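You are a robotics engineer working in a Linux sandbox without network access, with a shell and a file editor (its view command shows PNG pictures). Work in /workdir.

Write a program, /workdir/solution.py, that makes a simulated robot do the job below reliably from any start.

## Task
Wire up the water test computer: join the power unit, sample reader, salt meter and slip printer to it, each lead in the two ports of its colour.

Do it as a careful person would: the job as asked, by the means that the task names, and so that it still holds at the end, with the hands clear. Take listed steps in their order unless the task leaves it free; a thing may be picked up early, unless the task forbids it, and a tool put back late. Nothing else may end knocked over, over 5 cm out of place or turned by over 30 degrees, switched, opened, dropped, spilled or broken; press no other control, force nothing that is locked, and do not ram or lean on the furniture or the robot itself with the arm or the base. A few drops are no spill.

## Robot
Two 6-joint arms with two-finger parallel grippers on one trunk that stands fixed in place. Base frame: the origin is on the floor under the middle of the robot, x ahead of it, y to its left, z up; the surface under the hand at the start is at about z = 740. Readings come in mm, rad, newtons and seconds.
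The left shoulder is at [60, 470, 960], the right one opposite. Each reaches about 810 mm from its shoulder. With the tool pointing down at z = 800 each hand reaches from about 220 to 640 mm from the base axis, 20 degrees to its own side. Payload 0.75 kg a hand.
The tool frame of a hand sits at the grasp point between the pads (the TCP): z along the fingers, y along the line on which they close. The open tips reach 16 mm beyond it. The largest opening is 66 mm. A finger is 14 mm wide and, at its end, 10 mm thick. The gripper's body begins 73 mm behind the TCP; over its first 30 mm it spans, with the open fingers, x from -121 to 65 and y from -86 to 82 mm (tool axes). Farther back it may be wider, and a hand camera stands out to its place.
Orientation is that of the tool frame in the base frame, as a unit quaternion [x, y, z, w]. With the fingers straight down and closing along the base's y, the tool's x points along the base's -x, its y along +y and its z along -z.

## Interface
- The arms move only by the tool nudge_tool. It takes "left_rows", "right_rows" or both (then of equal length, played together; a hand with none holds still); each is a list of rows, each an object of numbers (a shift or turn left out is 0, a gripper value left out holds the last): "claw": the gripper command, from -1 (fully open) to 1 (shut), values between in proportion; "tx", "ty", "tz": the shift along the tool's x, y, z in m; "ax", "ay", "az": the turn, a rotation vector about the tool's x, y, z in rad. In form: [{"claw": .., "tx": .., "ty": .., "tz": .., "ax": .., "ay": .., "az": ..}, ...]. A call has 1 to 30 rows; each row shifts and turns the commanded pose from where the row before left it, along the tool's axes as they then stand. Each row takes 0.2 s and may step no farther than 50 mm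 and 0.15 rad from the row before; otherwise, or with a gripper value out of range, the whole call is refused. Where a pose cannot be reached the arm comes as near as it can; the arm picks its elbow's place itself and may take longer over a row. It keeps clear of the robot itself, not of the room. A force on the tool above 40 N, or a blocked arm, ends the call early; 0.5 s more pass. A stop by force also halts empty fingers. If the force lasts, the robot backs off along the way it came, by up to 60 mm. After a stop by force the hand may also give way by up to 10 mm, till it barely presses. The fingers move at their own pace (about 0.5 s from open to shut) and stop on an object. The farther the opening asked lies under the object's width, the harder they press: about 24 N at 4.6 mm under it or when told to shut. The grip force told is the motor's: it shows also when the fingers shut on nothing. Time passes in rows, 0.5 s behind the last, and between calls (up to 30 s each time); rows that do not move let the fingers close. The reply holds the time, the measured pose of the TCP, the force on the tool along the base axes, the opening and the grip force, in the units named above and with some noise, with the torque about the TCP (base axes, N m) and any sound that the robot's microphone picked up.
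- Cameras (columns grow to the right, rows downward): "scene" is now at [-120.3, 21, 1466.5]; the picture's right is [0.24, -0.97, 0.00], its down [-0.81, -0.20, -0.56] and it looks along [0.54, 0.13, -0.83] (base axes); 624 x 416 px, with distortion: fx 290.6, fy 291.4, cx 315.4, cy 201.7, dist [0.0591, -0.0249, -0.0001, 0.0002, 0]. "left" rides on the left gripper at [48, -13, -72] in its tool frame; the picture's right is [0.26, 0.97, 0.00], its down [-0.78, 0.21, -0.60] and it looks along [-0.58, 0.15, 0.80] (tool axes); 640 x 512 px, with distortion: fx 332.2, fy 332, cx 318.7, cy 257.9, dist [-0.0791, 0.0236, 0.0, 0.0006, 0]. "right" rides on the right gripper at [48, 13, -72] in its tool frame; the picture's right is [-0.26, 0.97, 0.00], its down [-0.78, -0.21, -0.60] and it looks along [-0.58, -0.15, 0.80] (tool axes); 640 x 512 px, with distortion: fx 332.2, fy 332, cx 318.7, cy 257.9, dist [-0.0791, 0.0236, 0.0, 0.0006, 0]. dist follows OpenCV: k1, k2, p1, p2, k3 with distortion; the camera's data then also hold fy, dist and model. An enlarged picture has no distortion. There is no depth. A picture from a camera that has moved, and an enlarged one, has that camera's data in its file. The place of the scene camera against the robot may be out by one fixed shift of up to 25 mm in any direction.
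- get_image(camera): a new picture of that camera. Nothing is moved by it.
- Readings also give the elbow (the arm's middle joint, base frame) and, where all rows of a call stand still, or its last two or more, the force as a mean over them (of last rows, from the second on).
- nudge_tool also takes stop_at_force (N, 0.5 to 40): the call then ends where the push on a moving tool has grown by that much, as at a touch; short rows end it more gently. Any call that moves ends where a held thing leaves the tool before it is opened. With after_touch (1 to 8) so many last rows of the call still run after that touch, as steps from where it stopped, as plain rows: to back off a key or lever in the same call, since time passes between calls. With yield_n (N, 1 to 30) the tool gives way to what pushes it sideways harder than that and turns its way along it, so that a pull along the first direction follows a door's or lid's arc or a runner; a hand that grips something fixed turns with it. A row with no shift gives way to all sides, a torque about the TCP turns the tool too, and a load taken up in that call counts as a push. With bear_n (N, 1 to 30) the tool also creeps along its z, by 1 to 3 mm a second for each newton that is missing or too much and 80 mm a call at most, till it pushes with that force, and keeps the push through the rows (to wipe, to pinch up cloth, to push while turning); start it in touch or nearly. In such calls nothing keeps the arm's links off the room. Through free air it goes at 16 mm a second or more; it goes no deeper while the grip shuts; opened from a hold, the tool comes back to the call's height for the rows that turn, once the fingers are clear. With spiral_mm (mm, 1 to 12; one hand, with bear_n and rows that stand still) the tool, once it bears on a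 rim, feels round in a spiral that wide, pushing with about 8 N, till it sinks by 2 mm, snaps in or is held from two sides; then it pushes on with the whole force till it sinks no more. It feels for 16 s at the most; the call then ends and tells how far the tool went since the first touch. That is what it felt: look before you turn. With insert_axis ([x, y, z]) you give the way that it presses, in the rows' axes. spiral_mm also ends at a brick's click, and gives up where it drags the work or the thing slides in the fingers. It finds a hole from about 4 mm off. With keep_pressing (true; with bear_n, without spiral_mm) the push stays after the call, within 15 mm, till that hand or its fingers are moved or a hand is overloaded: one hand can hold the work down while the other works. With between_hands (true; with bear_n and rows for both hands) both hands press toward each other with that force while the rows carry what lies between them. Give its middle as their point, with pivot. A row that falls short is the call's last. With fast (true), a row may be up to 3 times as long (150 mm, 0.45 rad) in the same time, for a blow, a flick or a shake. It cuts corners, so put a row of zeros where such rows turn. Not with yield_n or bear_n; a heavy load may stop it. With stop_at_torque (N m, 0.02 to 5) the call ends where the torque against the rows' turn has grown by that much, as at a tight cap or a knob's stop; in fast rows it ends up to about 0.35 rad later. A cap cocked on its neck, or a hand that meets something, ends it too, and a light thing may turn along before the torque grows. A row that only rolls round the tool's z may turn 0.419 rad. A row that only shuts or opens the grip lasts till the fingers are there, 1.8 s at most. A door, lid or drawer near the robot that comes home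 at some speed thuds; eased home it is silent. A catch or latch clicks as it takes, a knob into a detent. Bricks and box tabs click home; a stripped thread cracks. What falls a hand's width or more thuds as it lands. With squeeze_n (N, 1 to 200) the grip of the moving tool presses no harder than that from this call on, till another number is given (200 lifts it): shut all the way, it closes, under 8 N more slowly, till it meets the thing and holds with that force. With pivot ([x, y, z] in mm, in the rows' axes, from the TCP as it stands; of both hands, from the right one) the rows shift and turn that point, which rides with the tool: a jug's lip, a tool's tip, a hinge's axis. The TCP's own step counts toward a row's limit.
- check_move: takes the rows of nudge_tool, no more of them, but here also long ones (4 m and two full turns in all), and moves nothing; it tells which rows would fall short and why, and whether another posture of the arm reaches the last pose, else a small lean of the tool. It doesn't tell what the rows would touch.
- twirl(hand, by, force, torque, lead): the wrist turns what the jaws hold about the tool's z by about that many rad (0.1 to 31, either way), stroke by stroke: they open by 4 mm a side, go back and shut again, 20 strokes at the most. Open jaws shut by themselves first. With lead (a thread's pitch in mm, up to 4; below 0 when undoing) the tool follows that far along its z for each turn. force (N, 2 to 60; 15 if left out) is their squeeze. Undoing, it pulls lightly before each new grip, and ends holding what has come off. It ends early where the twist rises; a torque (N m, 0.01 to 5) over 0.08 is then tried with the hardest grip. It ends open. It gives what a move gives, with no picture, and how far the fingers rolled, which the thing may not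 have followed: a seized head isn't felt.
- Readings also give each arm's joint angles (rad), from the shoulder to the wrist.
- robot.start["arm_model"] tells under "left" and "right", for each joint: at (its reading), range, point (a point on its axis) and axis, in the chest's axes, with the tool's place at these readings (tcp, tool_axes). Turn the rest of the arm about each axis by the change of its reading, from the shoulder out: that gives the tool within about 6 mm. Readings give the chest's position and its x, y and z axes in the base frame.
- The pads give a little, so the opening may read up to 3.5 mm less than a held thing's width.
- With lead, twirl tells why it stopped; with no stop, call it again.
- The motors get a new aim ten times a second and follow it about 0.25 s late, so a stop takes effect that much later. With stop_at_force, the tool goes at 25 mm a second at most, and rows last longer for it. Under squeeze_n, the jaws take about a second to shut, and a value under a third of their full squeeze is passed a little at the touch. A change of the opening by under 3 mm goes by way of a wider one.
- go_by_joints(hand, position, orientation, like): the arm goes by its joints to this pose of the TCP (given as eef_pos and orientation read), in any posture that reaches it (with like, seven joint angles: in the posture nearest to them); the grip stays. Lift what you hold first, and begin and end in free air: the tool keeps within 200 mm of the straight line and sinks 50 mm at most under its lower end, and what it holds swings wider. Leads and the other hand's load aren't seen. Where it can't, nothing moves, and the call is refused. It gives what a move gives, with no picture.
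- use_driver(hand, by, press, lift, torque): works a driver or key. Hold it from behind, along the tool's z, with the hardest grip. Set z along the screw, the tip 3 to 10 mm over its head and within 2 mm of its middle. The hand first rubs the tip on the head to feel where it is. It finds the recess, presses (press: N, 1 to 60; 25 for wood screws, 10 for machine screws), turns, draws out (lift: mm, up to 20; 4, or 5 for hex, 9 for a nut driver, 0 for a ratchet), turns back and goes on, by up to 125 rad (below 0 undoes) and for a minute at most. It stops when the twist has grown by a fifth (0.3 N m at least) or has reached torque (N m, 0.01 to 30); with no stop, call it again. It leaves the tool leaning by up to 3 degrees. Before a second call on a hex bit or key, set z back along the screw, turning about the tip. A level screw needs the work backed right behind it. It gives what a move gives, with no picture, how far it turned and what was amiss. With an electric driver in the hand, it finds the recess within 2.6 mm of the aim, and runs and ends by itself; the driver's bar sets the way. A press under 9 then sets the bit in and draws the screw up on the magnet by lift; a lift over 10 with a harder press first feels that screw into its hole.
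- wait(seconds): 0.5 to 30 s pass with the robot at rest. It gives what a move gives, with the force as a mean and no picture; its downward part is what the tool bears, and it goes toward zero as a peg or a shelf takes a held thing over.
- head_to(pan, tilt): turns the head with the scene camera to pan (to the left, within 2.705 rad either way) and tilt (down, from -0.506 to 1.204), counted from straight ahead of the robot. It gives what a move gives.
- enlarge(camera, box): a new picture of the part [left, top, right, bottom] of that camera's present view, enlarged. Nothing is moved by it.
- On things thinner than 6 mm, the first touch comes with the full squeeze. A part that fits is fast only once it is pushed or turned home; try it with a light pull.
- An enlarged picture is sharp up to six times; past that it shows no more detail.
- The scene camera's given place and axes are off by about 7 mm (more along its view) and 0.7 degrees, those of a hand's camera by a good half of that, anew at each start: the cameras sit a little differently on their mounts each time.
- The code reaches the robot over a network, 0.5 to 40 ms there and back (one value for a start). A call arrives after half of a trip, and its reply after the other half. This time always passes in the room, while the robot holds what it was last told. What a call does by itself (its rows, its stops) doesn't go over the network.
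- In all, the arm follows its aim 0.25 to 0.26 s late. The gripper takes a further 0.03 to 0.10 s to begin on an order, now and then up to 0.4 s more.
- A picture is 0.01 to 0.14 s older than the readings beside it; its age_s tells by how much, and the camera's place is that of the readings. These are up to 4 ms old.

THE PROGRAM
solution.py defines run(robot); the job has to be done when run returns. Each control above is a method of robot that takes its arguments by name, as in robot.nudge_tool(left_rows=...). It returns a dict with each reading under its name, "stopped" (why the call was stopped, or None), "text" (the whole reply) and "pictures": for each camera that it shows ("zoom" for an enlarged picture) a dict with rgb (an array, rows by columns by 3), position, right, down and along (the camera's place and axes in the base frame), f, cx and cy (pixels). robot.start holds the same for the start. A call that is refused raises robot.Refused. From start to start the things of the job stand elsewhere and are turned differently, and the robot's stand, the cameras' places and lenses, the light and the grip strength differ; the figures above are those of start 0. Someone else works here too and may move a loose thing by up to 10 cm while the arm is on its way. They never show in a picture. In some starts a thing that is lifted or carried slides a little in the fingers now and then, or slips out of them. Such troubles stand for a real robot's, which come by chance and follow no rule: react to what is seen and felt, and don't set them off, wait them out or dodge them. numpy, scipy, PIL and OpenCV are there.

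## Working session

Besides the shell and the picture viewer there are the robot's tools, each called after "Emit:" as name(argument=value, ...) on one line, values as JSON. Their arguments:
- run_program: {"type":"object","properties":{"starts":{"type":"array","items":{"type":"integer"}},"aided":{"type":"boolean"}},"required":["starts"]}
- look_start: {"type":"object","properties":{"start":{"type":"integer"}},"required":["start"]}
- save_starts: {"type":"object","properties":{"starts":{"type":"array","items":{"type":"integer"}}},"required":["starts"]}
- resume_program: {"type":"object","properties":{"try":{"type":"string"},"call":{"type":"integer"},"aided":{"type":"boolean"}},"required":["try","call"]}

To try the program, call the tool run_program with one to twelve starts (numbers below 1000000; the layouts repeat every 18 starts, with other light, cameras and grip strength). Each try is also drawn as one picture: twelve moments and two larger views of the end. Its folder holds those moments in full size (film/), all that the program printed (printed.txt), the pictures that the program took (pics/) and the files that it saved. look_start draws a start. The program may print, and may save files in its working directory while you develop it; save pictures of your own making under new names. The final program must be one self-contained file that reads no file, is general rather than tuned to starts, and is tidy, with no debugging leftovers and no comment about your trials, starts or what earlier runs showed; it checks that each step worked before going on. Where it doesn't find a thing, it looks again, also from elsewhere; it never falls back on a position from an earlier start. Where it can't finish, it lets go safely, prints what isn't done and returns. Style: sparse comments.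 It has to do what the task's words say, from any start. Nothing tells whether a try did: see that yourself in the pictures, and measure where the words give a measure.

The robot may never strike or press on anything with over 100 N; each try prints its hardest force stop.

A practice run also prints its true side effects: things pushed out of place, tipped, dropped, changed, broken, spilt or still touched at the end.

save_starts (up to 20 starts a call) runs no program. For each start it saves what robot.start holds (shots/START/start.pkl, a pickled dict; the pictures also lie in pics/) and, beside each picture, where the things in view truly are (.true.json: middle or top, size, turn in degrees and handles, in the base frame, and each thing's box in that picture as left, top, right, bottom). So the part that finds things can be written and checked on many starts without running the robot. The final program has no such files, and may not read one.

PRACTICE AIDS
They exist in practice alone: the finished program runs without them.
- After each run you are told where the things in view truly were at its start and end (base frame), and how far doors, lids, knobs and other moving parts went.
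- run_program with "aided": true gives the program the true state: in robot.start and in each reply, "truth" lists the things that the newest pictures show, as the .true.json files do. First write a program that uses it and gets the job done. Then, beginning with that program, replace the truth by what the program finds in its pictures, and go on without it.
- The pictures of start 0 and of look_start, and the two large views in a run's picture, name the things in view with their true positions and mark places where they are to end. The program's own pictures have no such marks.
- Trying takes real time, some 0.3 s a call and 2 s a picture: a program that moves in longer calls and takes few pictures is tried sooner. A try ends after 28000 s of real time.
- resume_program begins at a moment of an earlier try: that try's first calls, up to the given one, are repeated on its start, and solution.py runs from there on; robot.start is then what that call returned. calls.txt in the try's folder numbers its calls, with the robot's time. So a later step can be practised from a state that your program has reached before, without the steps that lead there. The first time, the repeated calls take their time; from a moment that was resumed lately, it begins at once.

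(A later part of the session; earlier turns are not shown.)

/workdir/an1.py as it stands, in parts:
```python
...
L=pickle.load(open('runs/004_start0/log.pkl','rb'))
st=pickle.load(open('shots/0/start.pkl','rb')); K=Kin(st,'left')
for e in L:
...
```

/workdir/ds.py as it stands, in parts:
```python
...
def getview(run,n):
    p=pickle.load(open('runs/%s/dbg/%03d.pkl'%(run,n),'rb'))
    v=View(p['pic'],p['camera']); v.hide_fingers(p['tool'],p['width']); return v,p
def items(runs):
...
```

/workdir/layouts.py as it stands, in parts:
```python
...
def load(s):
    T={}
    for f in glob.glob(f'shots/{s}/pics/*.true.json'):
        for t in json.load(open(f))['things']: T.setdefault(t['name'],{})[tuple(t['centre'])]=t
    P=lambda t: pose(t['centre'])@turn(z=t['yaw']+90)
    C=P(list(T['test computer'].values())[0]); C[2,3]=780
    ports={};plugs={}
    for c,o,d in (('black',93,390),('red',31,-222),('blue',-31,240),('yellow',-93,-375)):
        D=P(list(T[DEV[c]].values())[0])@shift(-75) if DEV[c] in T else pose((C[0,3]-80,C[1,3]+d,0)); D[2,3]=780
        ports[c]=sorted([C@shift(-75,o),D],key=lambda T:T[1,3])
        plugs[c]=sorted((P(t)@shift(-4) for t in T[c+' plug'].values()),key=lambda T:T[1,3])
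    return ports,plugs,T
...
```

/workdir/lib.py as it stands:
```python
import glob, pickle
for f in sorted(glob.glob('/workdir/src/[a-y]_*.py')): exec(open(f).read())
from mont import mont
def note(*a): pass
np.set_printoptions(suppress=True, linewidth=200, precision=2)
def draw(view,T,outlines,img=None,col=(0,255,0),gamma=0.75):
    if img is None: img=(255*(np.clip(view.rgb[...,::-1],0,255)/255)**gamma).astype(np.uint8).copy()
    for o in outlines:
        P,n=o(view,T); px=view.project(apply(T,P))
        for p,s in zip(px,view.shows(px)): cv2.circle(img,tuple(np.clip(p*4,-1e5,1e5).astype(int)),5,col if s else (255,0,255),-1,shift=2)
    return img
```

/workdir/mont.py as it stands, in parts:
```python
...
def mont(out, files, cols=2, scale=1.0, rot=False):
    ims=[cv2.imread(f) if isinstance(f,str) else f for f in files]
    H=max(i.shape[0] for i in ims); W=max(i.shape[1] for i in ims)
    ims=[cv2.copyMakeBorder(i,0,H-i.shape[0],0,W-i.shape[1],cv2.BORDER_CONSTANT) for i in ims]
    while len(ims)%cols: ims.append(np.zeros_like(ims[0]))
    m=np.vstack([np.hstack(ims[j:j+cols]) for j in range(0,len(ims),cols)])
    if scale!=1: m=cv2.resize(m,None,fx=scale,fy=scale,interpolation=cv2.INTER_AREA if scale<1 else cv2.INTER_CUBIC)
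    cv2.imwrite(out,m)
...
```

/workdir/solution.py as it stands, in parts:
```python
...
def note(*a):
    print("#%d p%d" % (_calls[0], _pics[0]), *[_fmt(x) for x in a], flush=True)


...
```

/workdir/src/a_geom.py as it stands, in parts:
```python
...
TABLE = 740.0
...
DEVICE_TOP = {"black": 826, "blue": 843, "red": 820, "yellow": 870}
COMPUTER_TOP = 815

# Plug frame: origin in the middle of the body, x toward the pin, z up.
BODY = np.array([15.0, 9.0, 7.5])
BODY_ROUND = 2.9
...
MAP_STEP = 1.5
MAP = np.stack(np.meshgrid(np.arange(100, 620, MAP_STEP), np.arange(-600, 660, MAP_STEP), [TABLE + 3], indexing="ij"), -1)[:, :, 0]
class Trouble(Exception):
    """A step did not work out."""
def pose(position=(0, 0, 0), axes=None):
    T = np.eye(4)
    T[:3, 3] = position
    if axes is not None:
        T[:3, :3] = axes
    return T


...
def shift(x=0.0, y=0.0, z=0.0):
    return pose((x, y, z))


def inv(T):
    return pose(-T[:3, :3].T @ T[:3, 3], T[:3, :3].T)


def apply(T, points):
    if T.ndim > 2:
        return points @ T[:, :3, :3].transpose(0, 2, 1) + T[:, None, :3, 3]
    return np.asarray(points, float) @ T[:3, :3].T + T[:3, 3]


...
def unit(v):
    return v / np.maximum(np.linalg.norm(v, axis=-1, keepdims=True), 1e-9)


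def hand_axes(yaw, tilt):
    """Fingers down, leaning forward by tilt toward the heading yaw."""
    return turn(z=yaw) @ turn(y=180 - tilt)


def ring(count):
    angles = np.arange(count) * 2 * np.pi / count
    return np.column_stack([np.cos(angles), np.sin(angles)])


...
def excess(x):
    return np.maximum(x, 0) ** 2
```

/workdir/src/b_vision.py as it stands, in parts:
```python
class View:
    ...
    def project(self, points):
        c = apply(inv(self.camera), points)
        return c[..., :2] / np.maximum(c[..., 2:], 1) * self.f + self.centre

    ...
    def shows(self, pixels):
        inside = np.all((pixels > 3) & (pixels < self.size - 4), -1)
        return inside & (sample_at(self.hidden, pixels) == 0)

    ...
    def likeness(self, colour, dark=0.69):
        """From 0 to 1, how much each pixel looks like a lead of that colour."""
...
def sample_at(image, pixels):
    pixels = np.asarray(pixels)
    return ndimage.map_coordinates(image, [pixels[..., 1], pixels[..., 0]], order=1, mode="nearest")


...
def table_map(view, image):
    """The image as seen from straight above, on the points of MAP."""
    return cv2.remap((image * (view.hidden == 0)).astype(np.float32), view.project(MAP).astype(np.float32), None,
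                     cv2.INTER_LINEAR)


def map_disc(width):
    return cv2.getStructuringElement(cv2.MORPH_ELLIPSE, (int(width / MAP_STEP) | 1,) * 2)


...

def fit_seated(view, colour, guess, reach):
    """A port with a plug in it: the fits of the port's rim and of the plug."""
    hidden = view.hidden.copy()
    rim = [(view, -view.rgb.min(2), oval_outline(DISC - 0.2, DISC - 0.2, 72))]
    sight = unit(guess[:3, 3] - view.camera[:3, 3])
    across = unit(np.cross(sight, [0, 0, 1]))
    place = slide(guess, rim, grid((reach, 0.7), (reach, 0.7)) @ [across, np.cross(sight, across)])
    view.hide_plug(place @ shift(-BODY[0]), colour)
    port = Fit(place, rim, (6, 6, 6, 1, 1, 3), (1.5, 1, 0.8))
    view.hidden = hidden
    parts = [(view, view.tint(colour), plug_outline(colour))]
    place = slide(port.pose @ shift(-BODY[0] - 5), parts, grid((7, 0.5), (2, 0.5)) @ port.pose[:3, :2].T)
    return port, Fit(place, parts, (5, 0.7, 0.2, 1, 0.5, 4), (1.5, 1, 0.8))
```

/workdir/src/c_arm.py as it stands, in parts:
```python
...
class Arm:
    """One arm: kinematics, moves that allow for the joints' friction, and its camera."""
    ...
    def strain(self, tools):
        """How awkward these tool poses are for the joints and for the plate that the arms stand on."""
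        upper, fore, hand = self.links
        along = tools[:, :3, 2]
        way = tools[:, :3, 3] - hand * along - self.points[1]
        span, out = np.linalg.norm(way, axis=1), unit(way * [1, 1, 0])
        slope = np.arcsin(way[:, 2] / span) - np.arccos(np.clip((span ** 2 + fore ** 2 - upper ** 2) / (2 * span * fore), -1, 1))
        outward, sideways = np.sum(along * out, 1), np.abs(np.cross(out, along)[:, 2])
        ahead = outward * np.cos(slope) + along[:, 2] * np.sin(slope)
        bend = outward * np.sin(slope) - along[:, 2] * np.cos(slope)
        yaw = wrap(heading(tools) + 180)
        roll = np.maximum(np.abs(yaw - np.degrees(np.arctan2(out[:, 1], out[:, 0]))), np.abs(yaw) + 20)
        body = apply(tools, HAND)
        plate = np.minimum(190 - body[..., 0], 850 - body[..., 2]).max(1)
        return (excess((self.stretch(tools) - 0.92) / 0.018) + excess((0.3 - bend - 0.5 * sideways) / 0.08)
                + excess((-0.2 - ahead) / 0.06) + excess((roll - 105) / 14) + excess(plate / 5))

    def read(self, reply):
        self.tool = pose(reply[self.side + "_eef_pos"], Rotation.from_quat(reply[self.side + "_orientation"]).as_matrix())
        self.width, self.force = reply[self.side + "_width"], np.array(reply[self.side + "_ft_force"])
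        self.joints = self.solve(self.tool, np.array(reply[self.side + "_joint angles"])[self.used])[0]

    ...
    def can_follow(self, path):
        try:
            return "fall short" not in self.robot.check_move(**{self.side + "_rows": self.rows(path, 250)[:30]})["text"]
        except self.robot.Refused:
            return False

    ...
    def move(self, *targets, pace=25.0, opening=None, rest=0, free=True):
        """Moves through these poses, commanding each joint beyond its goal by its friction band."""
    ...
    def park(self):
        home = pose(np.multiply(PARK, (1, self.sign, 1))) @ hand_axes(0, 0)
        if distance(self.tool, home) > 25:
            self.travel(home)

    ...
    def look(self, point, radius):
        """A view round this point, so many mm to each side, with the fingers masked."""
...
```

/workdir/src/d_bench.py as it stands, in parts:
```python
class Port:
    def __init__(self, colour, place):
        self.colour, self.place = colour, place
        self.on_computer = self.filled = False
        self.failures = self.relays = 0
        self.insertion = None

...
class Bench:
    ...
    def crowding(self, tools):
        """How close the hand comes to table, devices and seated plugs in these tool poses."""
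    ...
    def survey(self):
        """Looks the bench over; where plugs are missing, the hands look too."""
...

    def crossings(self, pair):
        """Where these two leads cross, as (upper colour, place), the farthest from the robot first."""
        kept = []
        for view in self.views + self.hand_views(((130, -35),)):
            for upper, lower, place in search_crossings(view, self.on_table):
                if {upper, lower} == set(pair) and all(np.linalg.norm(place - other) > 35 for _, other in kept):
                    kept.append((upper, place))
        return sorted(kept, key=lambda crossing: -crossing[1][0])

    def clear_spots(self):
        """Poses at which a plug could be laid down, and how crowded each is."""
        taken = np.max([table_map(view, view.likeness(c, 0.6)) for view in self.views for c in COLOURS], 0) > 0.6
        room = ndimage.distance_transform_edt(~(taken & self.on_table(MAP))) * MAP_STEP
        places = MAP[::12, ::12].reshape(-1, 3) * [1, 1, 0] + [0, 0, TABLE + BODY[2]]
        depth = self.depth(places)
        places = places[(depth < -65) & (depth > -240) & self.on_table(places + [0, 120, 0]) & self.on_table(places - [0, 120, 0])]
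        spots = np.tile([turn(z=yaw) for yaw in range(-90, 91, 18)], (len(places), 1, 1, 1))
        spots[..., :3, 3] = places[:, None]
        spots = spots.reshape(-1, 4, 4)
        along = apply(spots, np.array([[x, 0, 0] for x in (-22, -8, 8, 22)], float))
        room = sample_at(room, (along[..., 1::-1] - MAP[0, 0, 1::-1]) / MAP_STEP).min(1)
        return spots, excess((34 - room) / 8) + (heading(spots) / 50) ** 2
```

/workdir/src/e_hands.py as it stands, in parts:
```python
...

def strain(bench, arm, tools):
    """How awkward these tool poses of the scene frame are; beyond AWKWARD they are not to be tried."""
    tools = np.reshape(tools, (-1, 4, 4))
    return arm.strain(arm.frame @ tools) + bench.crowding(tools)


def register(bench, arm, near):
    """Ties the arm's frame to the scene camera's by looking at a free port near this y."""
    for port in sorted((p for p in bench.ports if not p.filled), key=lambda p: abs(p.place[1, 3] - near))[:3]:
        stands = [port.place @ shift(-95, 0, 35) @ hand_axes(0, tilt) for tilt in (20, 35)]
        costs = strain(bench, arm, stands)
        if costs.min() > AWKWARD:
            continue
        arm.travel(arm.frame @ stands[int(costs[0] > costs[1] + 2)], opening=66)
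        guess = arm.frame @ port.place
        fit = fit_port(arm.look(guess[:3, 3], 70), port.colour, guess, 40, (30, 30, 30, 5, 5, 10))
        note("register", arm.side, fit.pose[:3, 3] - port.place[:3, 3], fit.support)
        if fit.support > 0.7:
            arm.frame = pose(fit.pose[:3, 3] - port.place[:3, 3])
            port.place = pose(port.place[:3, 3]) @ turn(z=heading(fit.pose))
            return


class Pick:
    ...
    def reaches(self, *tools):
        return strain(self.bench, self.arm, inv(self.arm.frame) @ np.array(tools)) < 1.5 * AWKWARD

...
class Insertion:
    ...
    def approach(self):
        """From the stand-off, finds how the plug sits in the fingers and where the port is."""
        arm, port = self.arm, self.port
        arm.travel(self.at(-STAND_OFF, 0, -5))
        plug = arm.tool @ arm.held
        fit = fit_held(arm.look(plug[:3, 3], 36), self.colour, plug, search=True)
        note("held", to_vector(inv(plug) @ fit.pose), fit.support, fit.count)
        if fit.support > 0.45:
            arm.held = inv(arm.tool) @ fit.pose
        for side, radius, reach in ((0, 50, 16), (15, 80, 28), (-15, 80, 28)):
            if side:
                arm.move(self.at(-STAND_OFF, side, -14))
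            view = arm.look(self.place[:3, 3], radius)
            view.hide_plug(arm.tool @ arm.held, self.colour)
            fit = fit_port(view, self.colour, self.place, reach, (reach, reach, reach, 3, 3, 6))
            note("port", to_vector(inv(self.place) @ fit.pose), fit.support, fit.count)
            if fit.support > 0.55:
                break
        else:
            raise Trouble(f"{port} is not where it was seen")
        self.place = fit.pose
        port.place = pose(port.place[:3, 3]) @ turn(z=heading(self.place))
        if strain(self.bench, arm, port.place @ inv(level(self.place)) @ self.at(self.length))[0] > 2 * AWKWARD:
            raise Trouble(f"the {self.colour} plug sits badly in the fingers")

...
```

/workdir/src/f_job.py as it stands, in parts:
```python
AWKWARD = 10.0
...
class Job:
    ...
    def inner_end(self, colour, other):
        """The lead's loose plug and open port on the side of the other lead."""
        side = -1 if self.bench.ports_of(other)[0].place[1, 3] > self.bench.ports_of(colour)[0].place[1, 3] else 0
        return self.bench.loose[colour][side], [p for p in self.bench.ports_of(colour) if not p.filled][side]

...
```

```bash
cd /workdir && python3 layouts.py && cat ba.py mont.py st1.py; ls runs; du -sh runs; df -h /workdir | tail -1
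```

```text
# before/after scene strips round the moves that match a pattern
import pickle,cv2,numpy as np,glob,re,sys
from lib import *
def strip(run,call,after):
    ns=sorted(int(f[-7:-4]) if f[-8]=='s' else int(f[-8:-4]) for f in glob.glob(f'runs/{run}/dbg/s*.pkl'))
    ns=[n for n in ns if n>call][:3] if after else [n for n in ns if n<call][-3:]
    xs=np.arange(620,180,-1.25); ys=np.arange(560,-520,-1.25)
    P=np.stack(np.meshgrid(xs,ys,[748],indexing='ij'),-1)[:,:,0]
    out=np.zeros(P.shape[:2]+(3,),np.float32)
    for n in ns:
        p=pickle.load(open(f'runs/{run}/dbg/s{n:03d}.pkl','rb')); v=View(p); px=v.project(P).astype(np.float32)
        im=cv2.remap(v.rgb,px,None,cv2.INTER_LINEAR); m=im.min(2)>0
        m=cv2.erode(m.astype(np.uint8),np.ones((3,3)))>0; out[m]=im[m]
    im=(255*(np.clip(out[...,::-1],0,255)/255)**0.75).astype(np.uint8).copy()
    cv2.putText(im,f'{run} {call}{"+" if after else "-"}',(3,18),0,0.7,(0,255,255),2); return im
if __name__=='__main__':
    pat=sys.argv[1]; ims=[]; a,b=map(int,sys.argv[2].split(':'))
    for run in sys.argv[3:]:
        c=[int(l[1:].split()[0]) for l in open(f'runs/{run}/log.txt') if re.search('plan '+pat,l)]
        if c: ims+=[strip(run,c[0],0)[40:,a:b],strip(run,c[-1],1)[40:,a:b]]
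    for i,im in enumerate(ims): ims[i]=im=im.copy(); cv2.putText(im,sys.argv[3+i//2],(3,18),0,0.7,(0,255,255),2)
    mont('v/m.png',ims,4,0.65)
import sys, cv2, numpy as np
def mont(out, files, cols=2, scale=1.0, rot=False):
    ims=[cv2.imread(f) if isinstance(f,str) else f for f in files]
    H=max(i.shape[0] for i in ims); W=max(i.shape[1] for i in ims)
    ims=[cv2.copyMakeBorder(i,0,H-i.shape[0],0,W-i.shape[1],cv2.BORDER_CONSTANT) for i in ims]
    while len(ims)%cols: ims.append(np.zeros_like(ims[0]))
    m=np.vstack([np.hstack(ims[j:j+cols]) for j in range(0,len(ims),cols)])
    if scale!=1: m=cv2.resize(m,None,fx=scale,fy=scale,interpolation=cv2.INTER_AREA if scale<1 else cv2.INTER_CUBIC)
    cv2.imwrite(out,m)
if __name__=='__main__':
    mont('v/m.png',sys.argv[3:],int(sys.argv[1]),float(sys.argv[2]))
import re,sys,glob,numpy as np
np.set_printoptions(precision=1,suppress=True,linewidth=200)
V=lambda s:[np.array(x.split(),float) for x in re.findall(r'\[([-0-9. ]+)\]',s)]
for run in sys.argv[1:]:
    rec=None
    for l in open(f'runs/{run}/log.txt'):
        w=l.split()
        if not l.startswith('#'):
            if rec and 'held' in rec and 'done' not in rec: print(rec['name'],rec['txt'],'FAIL'); rec['done']=1
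            continue
        t=w[2]
        if t=='plan': rec=dict(name='%s %-6s %-4s %s%2d'%(run[-2:],w[4],w[8][:4],re.search('(left|right) tilt',l)[1][0],float(re.search('tilt (\S+)',l)[1])),ne=0,ns=0,nb=0)
        if rec is None: continue
        if t=='plug': rec['dz']=V(l)[0][2]; rec['s1']=w[5]
        if t=='plug2': rec['s2']=l.split(']')[1].split()[0]
        if t=='held' and 'held' not in rec: rec['held']=V(l)[0]; rec['txt']='dz %4.1f s %s %s held x%5.1f z%5.1f p%5.1f s %s'%(rec['dz'],rec['s1'],rec['s2'],*rec['held'][[0,2,4]],l.split(']')[1].split()[0])
        if t=='enter': rec['ne']+=1
        if t=='BACK': rec['nb']+=1
        if t=='seat' and 'done' not in rec:
            rec['ns']+=1
            if 'True' in l: print(rec['name'],rec['txt'],'| e%d s%d b%d'%(rec['ne'],rec['ns'],rec['nb']),'snap at',V(l)[0],'F',V(l)[1][:2].round()); rec['done']=1
002_start0
003_start0
004_start0
005_start0
007_start0
007_start10
007_start15
008_start10
009_start0
010_start15
010_start18
010_start7
011_start19
011_start20
011_start25
011_start27
011_start31
011_start32
012_start0
013_start7
013_start9
014_start9
015_start9
016_start9
017_start2
017_start33
018_start37
018_start39
018_start43
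018_start48
019_start39
3.3G	runs
/dev/vda        252G  4.7G   77G   6% /
```

View /workdir/v/m.png

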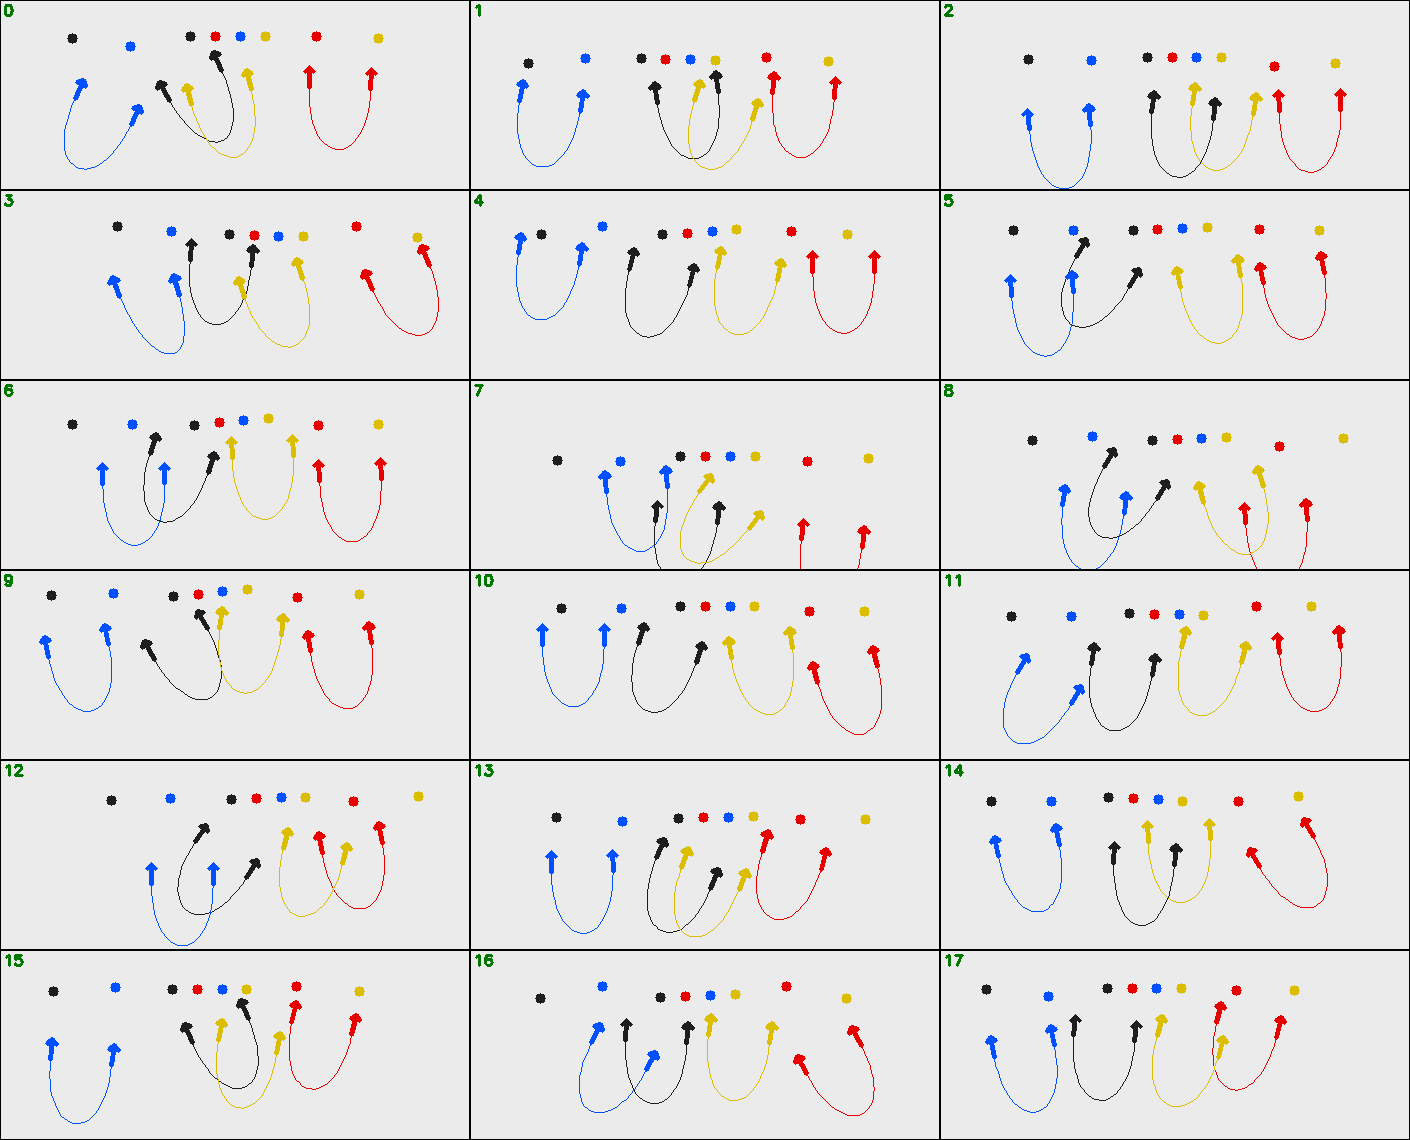

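```bash
cd /workdir && for r in 017_start33 017_start2 018_start37 018_start39 018_start43 018_start48 016_start9; do echo $r; grep -m1 crossings runs/$r/log.txt; done; grep -m6 -E "loose|crossings|ports" runs/018_start43/log.txt | cut -c1-250
cat > t13.py <<'E'
from ds import *
import sys
ims=[]
for run in '017_start33 018_start39 018_start43'.split():
    l=[l for l in open(f'runs/{run}/log.txt') if 'crossings' in l][0]; n=int(l.split()[1][1:])
    for k in (n-1,n):
        v,p=getview(run,k); im=(255*(np.clip(v.rgb[...,::-1],0,255)/255)**0.75).astype(np.uint8); im[v.hidden>0]//=2; ims.append(im[::-1,::-1].copy())
mont('v/m.png',ims,2,0.75)
E
python3 t13.py
```

```text
017_start33
#34 p4 crossings ()
017_start2
#34 p4 crossings (black, black)
018_start37
#34 p4 crossings (black, black)
018_start39
#44 p8 crossings ()
018_start43
#44 p8 crossings ()
018_start48
#39 p4 crossings ()
016_start9
#34 p4 crossings (yellow, black)
#19 p0 ports (<431 422 780 y0>, <442 104 780 y0>, <429 260 780 y0>, <442 -24 780 y0>, <442 39 780 y0>, <427 -225 780 y0>, <432 -384 780 y0>, <442 -88 779 y0>)
#28 p2 loose black ((0.88, <298 165 747 y-9>), (0.83, <296 4 747 y-9>))
#28 p2 loose blue ((0.97, <390 141 747 y6>), (0.97, <377 300 747 y6>))
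#38 p6 loose red ((0.98, <260 -233 747 y-6>), (0.98, <247 -382 747 y-6>))
#38 p6 loose yellow ((0.95, <372 37 747 y-36>), (0.95, <276 -89 747 y-39>))
#44 p8 crossings ()
```

View /workdir/v/m.png

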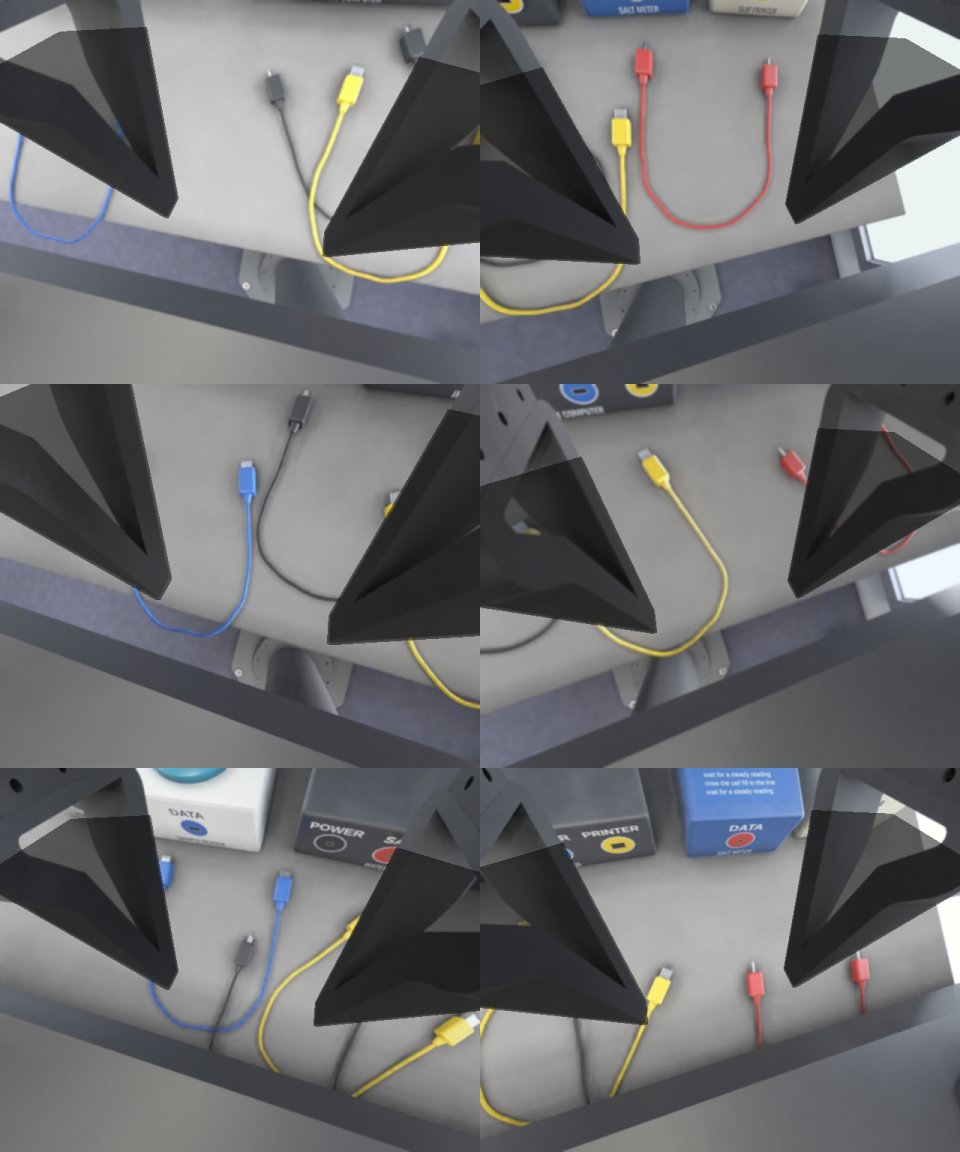

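```bash
cd /workdir && cat > t14.py <<'E'
from ds import *
ims=[]
xs=np.arange(600,60,-1.5); ys=np.arange(520,-520,-1.5)
P=np.stack(np.meshgrid(xs,ys,[740],indexing='ij'),-1)[:,:,0]
for run in '017_start33 018_start39 018_start43 016_start9 018_start48 017_start2'.split():
    l=[l for l in open(f'runs/{run}/log.txt') if 'crossings' in l][0]; n=int(l.split()[1][1:])
    out=np.zeros(P.shape,np.float32)
    for k in (n-1,n):
        v,p=getview(run,k); px=v.project(P); m=v.shows(px); out[m]=cv2.remap(v.rgb,px.astype(np.float32),None,1)[m]
    im=(255*(np.clip(out[...,::-1],0,255)/255)**0.75).astype(np.uint8).copy()
    for x in range(100,600,50): cv2.line(im,(0,int((600-x)/1.5)),(20,int((600-x)/1.5)),(0,255,0)); cv2.putText(im,str(x),(22,int((600-x)/1.5)+4),0,.4,(0,255,0)); cv2.line(im,(340,int((600-x)/1.5)),(352,int((600-x)/1.5)),(0,255,0))
    ims.append(im); print(run,[l for l in open(f'runs/{run}/log.txt') if 'ports' in l][0][:130])
mont('v/m.png',ims,2,1)
class R: pass
r=R(); r.start=pickle.load(open('shots/0/start.pkl','rb')); a=Arm(r,'left'); print(a.links,a.points,a.limits)
import json
for s in range(18):
    T={}
    for f in glob.glob(f'shots/{s}/pics/*.true.json'):
        for t in json.load(open(f))['things']: T[t['name']]=t
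    if s==0: print(T.keys())
    print(s,[ (k,v['centre'],v['size']) for k,v in T.items() if 'table' in k or 'bench' in k or 'computer'==k[-8:]])
E
python3 t14.py
```

```text
017_start33 #19 p0 ports (<512 495 780 y0>, <519 205 780 y0>, <523 350 780 y0>, <518 80 780 y0>, <518 142 780 y0>, <524 -108 780 y0>, <516 -25
018_start39 #19 p0 ports (<531 336 780 y0>, <509 47 780 y0>, <518 197 780 y0>, <505 -79 780 y0>, <507 -15 780 y0>, <530 -278 780 y0>, <524 -43
018_start43 #19 p0 ports (<431 422 780 y0>, <442 104 780 y0>, <429 260 780 y0>, <442 -24 780 y0>, <442 39 780 y0>, <427 -225 780 y0>, <432 -38
016_start9 #19 p0 ports (<563 483 780 y0>, <541 180 780 y0>, <545 331 780 y0>, <555 56 780 y0>, <543 -134 780 y0>, <548 118 780 y0>, <554 -29
018_start48 #24 p0 ports (<507 47 779 y0>, <507 343 780 y0>, <513 198 780 y0>, <511 -73 780 y0>, <509 -13 780 y0>, <499 -251 779 y0>, <511 -41
017_start2 #19 p0 ports (<481 88 780 y0>, <459 389 779 y0>, <470 227 780 y0>, <484 -35 779 y0>, <464 -231 780 y0>, <483 26 780 y0>, <475 -383
[305.82 299.99 199.81] [[  60.1  469.9  912.1]
 [  60.1  469.9  960.1]
 [ 110.9  410.2 1255.7]
 [ 239.   259.7 1286. ]
 [ 303.1  184.4 1301.2]
 [ 302.4  185.3 1196.4]] [[-3.05  3.05]
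 [-1.82  1.22]
 [ 0.03  3.11]
 [-3.05  3.05]
 [-1.83  2.2 ]
 [-3.05  3.05]]
dict_keys(['blue lead', 'blue plug', 'black lead', 'black plug', 'yellow lead', 'yellow plug', 'red lead', 'red plug', 'sample reader', 'salt meter', 'test computer'])
0 [('test computer', [605.0, 50.0, 877.0], [270.0, 150.0, 274.0])]
1 [('test computer', [546.0, 98.0, 877.0], [270.0, 150.0, 274.0])]
2 [('test computer', [552.0, 9.0, 877.0], [270.0, 150.0, 274.0])]
3 [('test computer', [581.0, -49.0, 877.0], [270.0, 150.0, 274.0])]
4 [('test computer', [589.0, 51.0, 877.0], [270.0, 150.0, 274.0])]
5 [('test computer', [598.0, 47.0, 877.0], [270.0, 150.0, 274.0])]
6 [('test computer', [590.0, 48.0, 877.0], [270.0, 150.0, 274.0])]
7 [('test computer', [505.0, 0.0, 877.0], [270.0, 150.0, 274.0])]
8 [('test computer', [548.0, -1.0, 877.0], [270.0, 150.0, 274.0])]
9 [('test computer', [637.0, 102.0, 877.0], [270.0, 150.0, 274.0])]
10 [('test computer', [605.0, 1.0, 877.0], [270.0, 150.0, 274.0])]
11 [('test computer', [584.0, 52.0, 877.0], [270.0, 150.0, 274.0])]
12 [('test computer', [599.0, -49.0, 877.0], [270.0, 150.0, 274.0])]
13 [('test computer', [551.0, 6.0, 877.0], [270.0, 150.0, 274.0])]
14 [('test computer', [597.0, 102.0, 877.0], [270.0, 150.0, 274.0])]
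15 [('test computer', [597.0, 96.0, 877.0], [270.0, 150.0, 274.0])]
16 [('test computer', [580.0, 53.0, 877.0], [270.0, 150.0, 274.0])]
17 [('test computer', [600.0, 109.0, 877.0], [270.0, 150.0, 274.0])]
```

View /workdir/v/m.png

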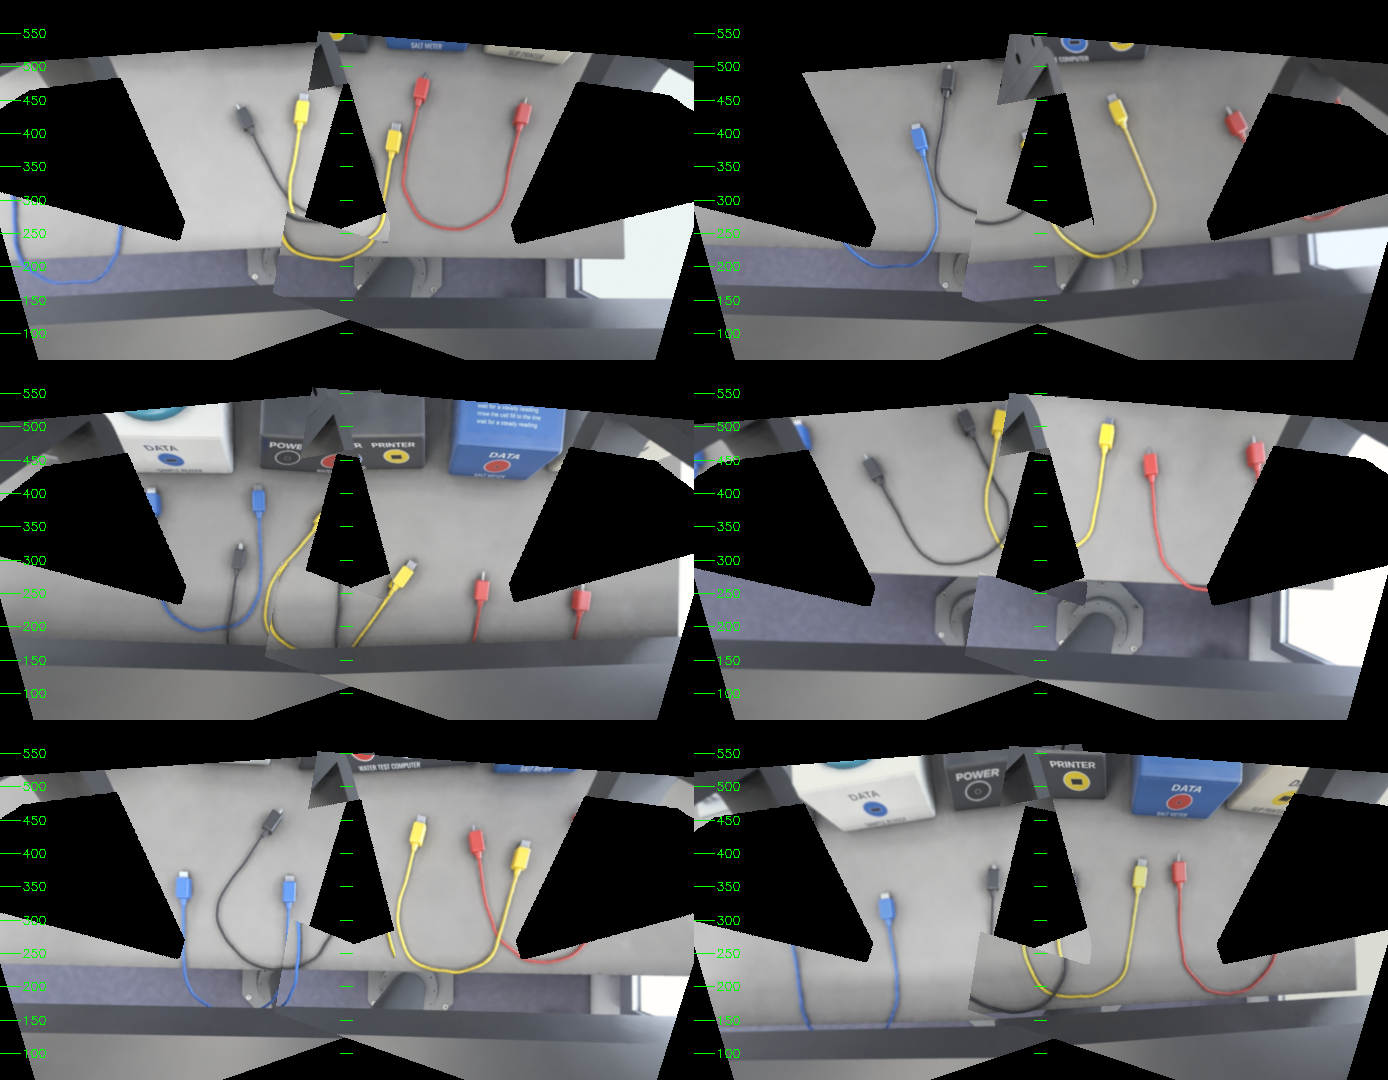

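```bash
cd /workdir && python3 - <<'E'
import re
p='src/b_vision.py'; s=open(p).read()
a=s.index('def map_disc'); b=s.index('def fit_seated')
s=s[:a]+'''def map_distance(mask):
    return ndimage.distance_transform_edt(~mask) * MAP_STEP


def search_crossings(view, pair, allowed):
    """Where these two leads cross, as (upper colour, place): round such a place their colours take turns."""
    bright, dark = sorted(pair, key=lambda colour: colour == "black")
    masks = {colour: (table_map(view, view.likeness(colour)) > 0.6) & allowed(MAP) for colour in pair}
    masks[dark] &= map_distance(masks[bright]) > 2.5
    cells = np.argwhere((map_distance(masks[bright]) < 3) & (map_distance(masks[dark]) < 9))
    signs, votes = masks[bright] * 1.0 - masks[dark], np.zeros(MAP.shape[:2])
    for cell, radius in itertools.product(cells, (11, 15, 20, 26, 33)):
        around = sample_at(signs, cell[::-1] + ring(120) * radius / MAP_STEP)
        around = around[np.abs(around) > 0.5] > 0
        votes[tuple(cell)] += np.sum(around != np.roll(around, 1)) == 4
    labels, count = ndimage.label(map_distance(votes >= 2) < 8) if votes.max() >= 2 else (None, 0)
    tint, found = table_map(view, view.tint(bright)), []
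    for spot in (votes * (labels == k) for k in range(1, count + 1)):
        if np.sum(spot >= 2) > 5:
            place = MAP[spot == spot.max()].mean(0)
            away = np.linalg.norm(MAP - place, axis=-1)
            pieces = ndimage.label((away < 20) & (tint > 0.5 * np.median(tint[masks[bright] & (away < 20)])), np.ones((3, 3)))[0]
            sizes = np.bincount(pieces.ravel())[1:]
            found.append((dark if np.sum(sizes > 8) > 1 else bright, place))
    return found


'''+s[b:]
open(p,'w').write(s)

p='src/d_bench.py'; s=open(p).read()
a=s.index('    def crossings'); b=s.index('    def clear_spots')
s=s[:a]+'''    def strain(self, arm, tools):
        """How awkward these tool poses are; beyond AWKWARD they are not to be tried."""
        tools = np.reshape(tools, (-1, 4, 4))
        return arm.strain(arm.frame @ tools) + self.crowding(tools)

    def view_of(self, point):
        """A hand camera's view that has this point of the table clear of the fingers and of the plate."""
        stands = []
        for arm, yaw, tilt, away in itertools.product(self.arms, range(-60, 61, 20), range(-55, -14, 10), (220, 260, 300)):
            axes = hand_axes(yaw, tilt)
            tool = pose(point) @ axes @ arm.mount @ shift(0, 0.39 * away, -0.92 * away) @ inv(arm.mount) @ pose(-arm.mount[:3, 3] * 0)
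            tool = pose(point + tool[:3, 3] - apply(tool @ arm.mount, [0, -0.39 * away, 0.92 * away])) @ axes
            x, _, z = (tool @ arm.mount)[:3, 3]
            nearest = x - (x - PLATE_FRONT) * (z - TABLE) / (z - PLATE_UNDERSIDE)
            cost = 3 * self.strain(arm, tool)[0] + excess((nearest + 70 - point[0]) / 15) + (300 - away) / 40 + abs(yaw) / 60
            stands.append((cost, arm, arm.frame @ tool))
        stands.sort(key=lambda stand: stand[0])
        for cost, arm, tool in stands[:10]:
            if arm.can_follow([tool]):
                note("stand", point, cost, arm.side, tool, np.degrees(np.arcsin(np.hypot(*tool[:2, 2]))))
                arm.move(tool, pace=45, opening=66)
                view = arm.look(apply(arm.frame, point), 500)
                view.camera = inv(arm.frame) @ view.camera
                arm.park()
                return view
        raise Trouble("no hand camera reaches over the leads")

    def crossings(self, pair, plugs):
        """The upper colour at each crossing of two leads behind these plugs, the nearest to the plugs first."""
        middle = np.mean([plug[:3, 3] for plug in plugs], 0)
        for back in (170, 90):
            point = np.mean([apply(plug, [-back, 0, 0]) for plug in plugs], 0)
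            found = search_crossings(self.view_of(point), pair, self.on_table)
            note("crossings", found)
            if found and 0:
                break
        return [upper for upper, place in sorted(found, key=lambda f: np.linalg.norm(f[1] - middle))]

'''+s[b:]
s=s.replace('''            tool = pose(point) @ axes @ arm.mount @ shift(0, 0.39 * away, -0.92 * away) @ inv(arm.mount) @ pose(-arm.mount[:3, 3] * 0)
            tool = pose(point + tool[:3, 3] - apply(tool @ arm.mount, [0, -0.39 * away, 0.92 * away])) @ axes
''','''            tool = pose(point - apply(axes @ arm.mount, away * unit(np.array([0, -0.42, 1])))) @ axes
''')
open(p,'w').write(s)

p='src/e_hands.py'; s=open(p).read()
a=s.index('def strain(bench'); b=s.index('def register')
s=s[:a]+s[b:]
s=s.replace('strain(self.bench, self.arm, ','self.bench.strain(self.arm, ').replace('strain(self.bench, arm, ','self.bench.strain(arm, ').replace('strain(bench, arm, ','bench.strain(arm, ')
open(p,'w').write(s)
p='src/f_job.py'; s=open(p).read()
s=s.replace('strain(self.bench, arm, ','self.bench.strain(arm, ')
open(p,'w').write(s)
p='src/a_geom.py'; s=open(p).read()
s=s.replace('COMPUTER_TOP = 815\n','COMPUTER_TOP = 815\n# The plate that the arms stand on.\nPLATE_FRONT, PLATE_UNDERSIDE, PLATE_TOP = 181, 790, 850\n')
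open(p,'w').write(s)
p='src/c_arm.py'; s=open(p).read()
s=s.replace('np.minimum(190 - body[..., 0], 850 - body[..., 2])','np.minimum(PLATE_FRONT + 9 - body[..., 0], PLATE_TOP - body[..., 2])')
open(p,'w').write(s)
E
./build.sh; cat >> solution.py <<'E'


def _plug_in(self):
    self.bench.survey()
    first, second = self.apart
    print(self.bench.crossings(self.apart, [self.inner_end(first, second)[0], self.inner_end(second, first)[0]]))
Job.plug_in = _plug_in
Job.inspect = lambda self: True
E
```

```text
(no output)
```

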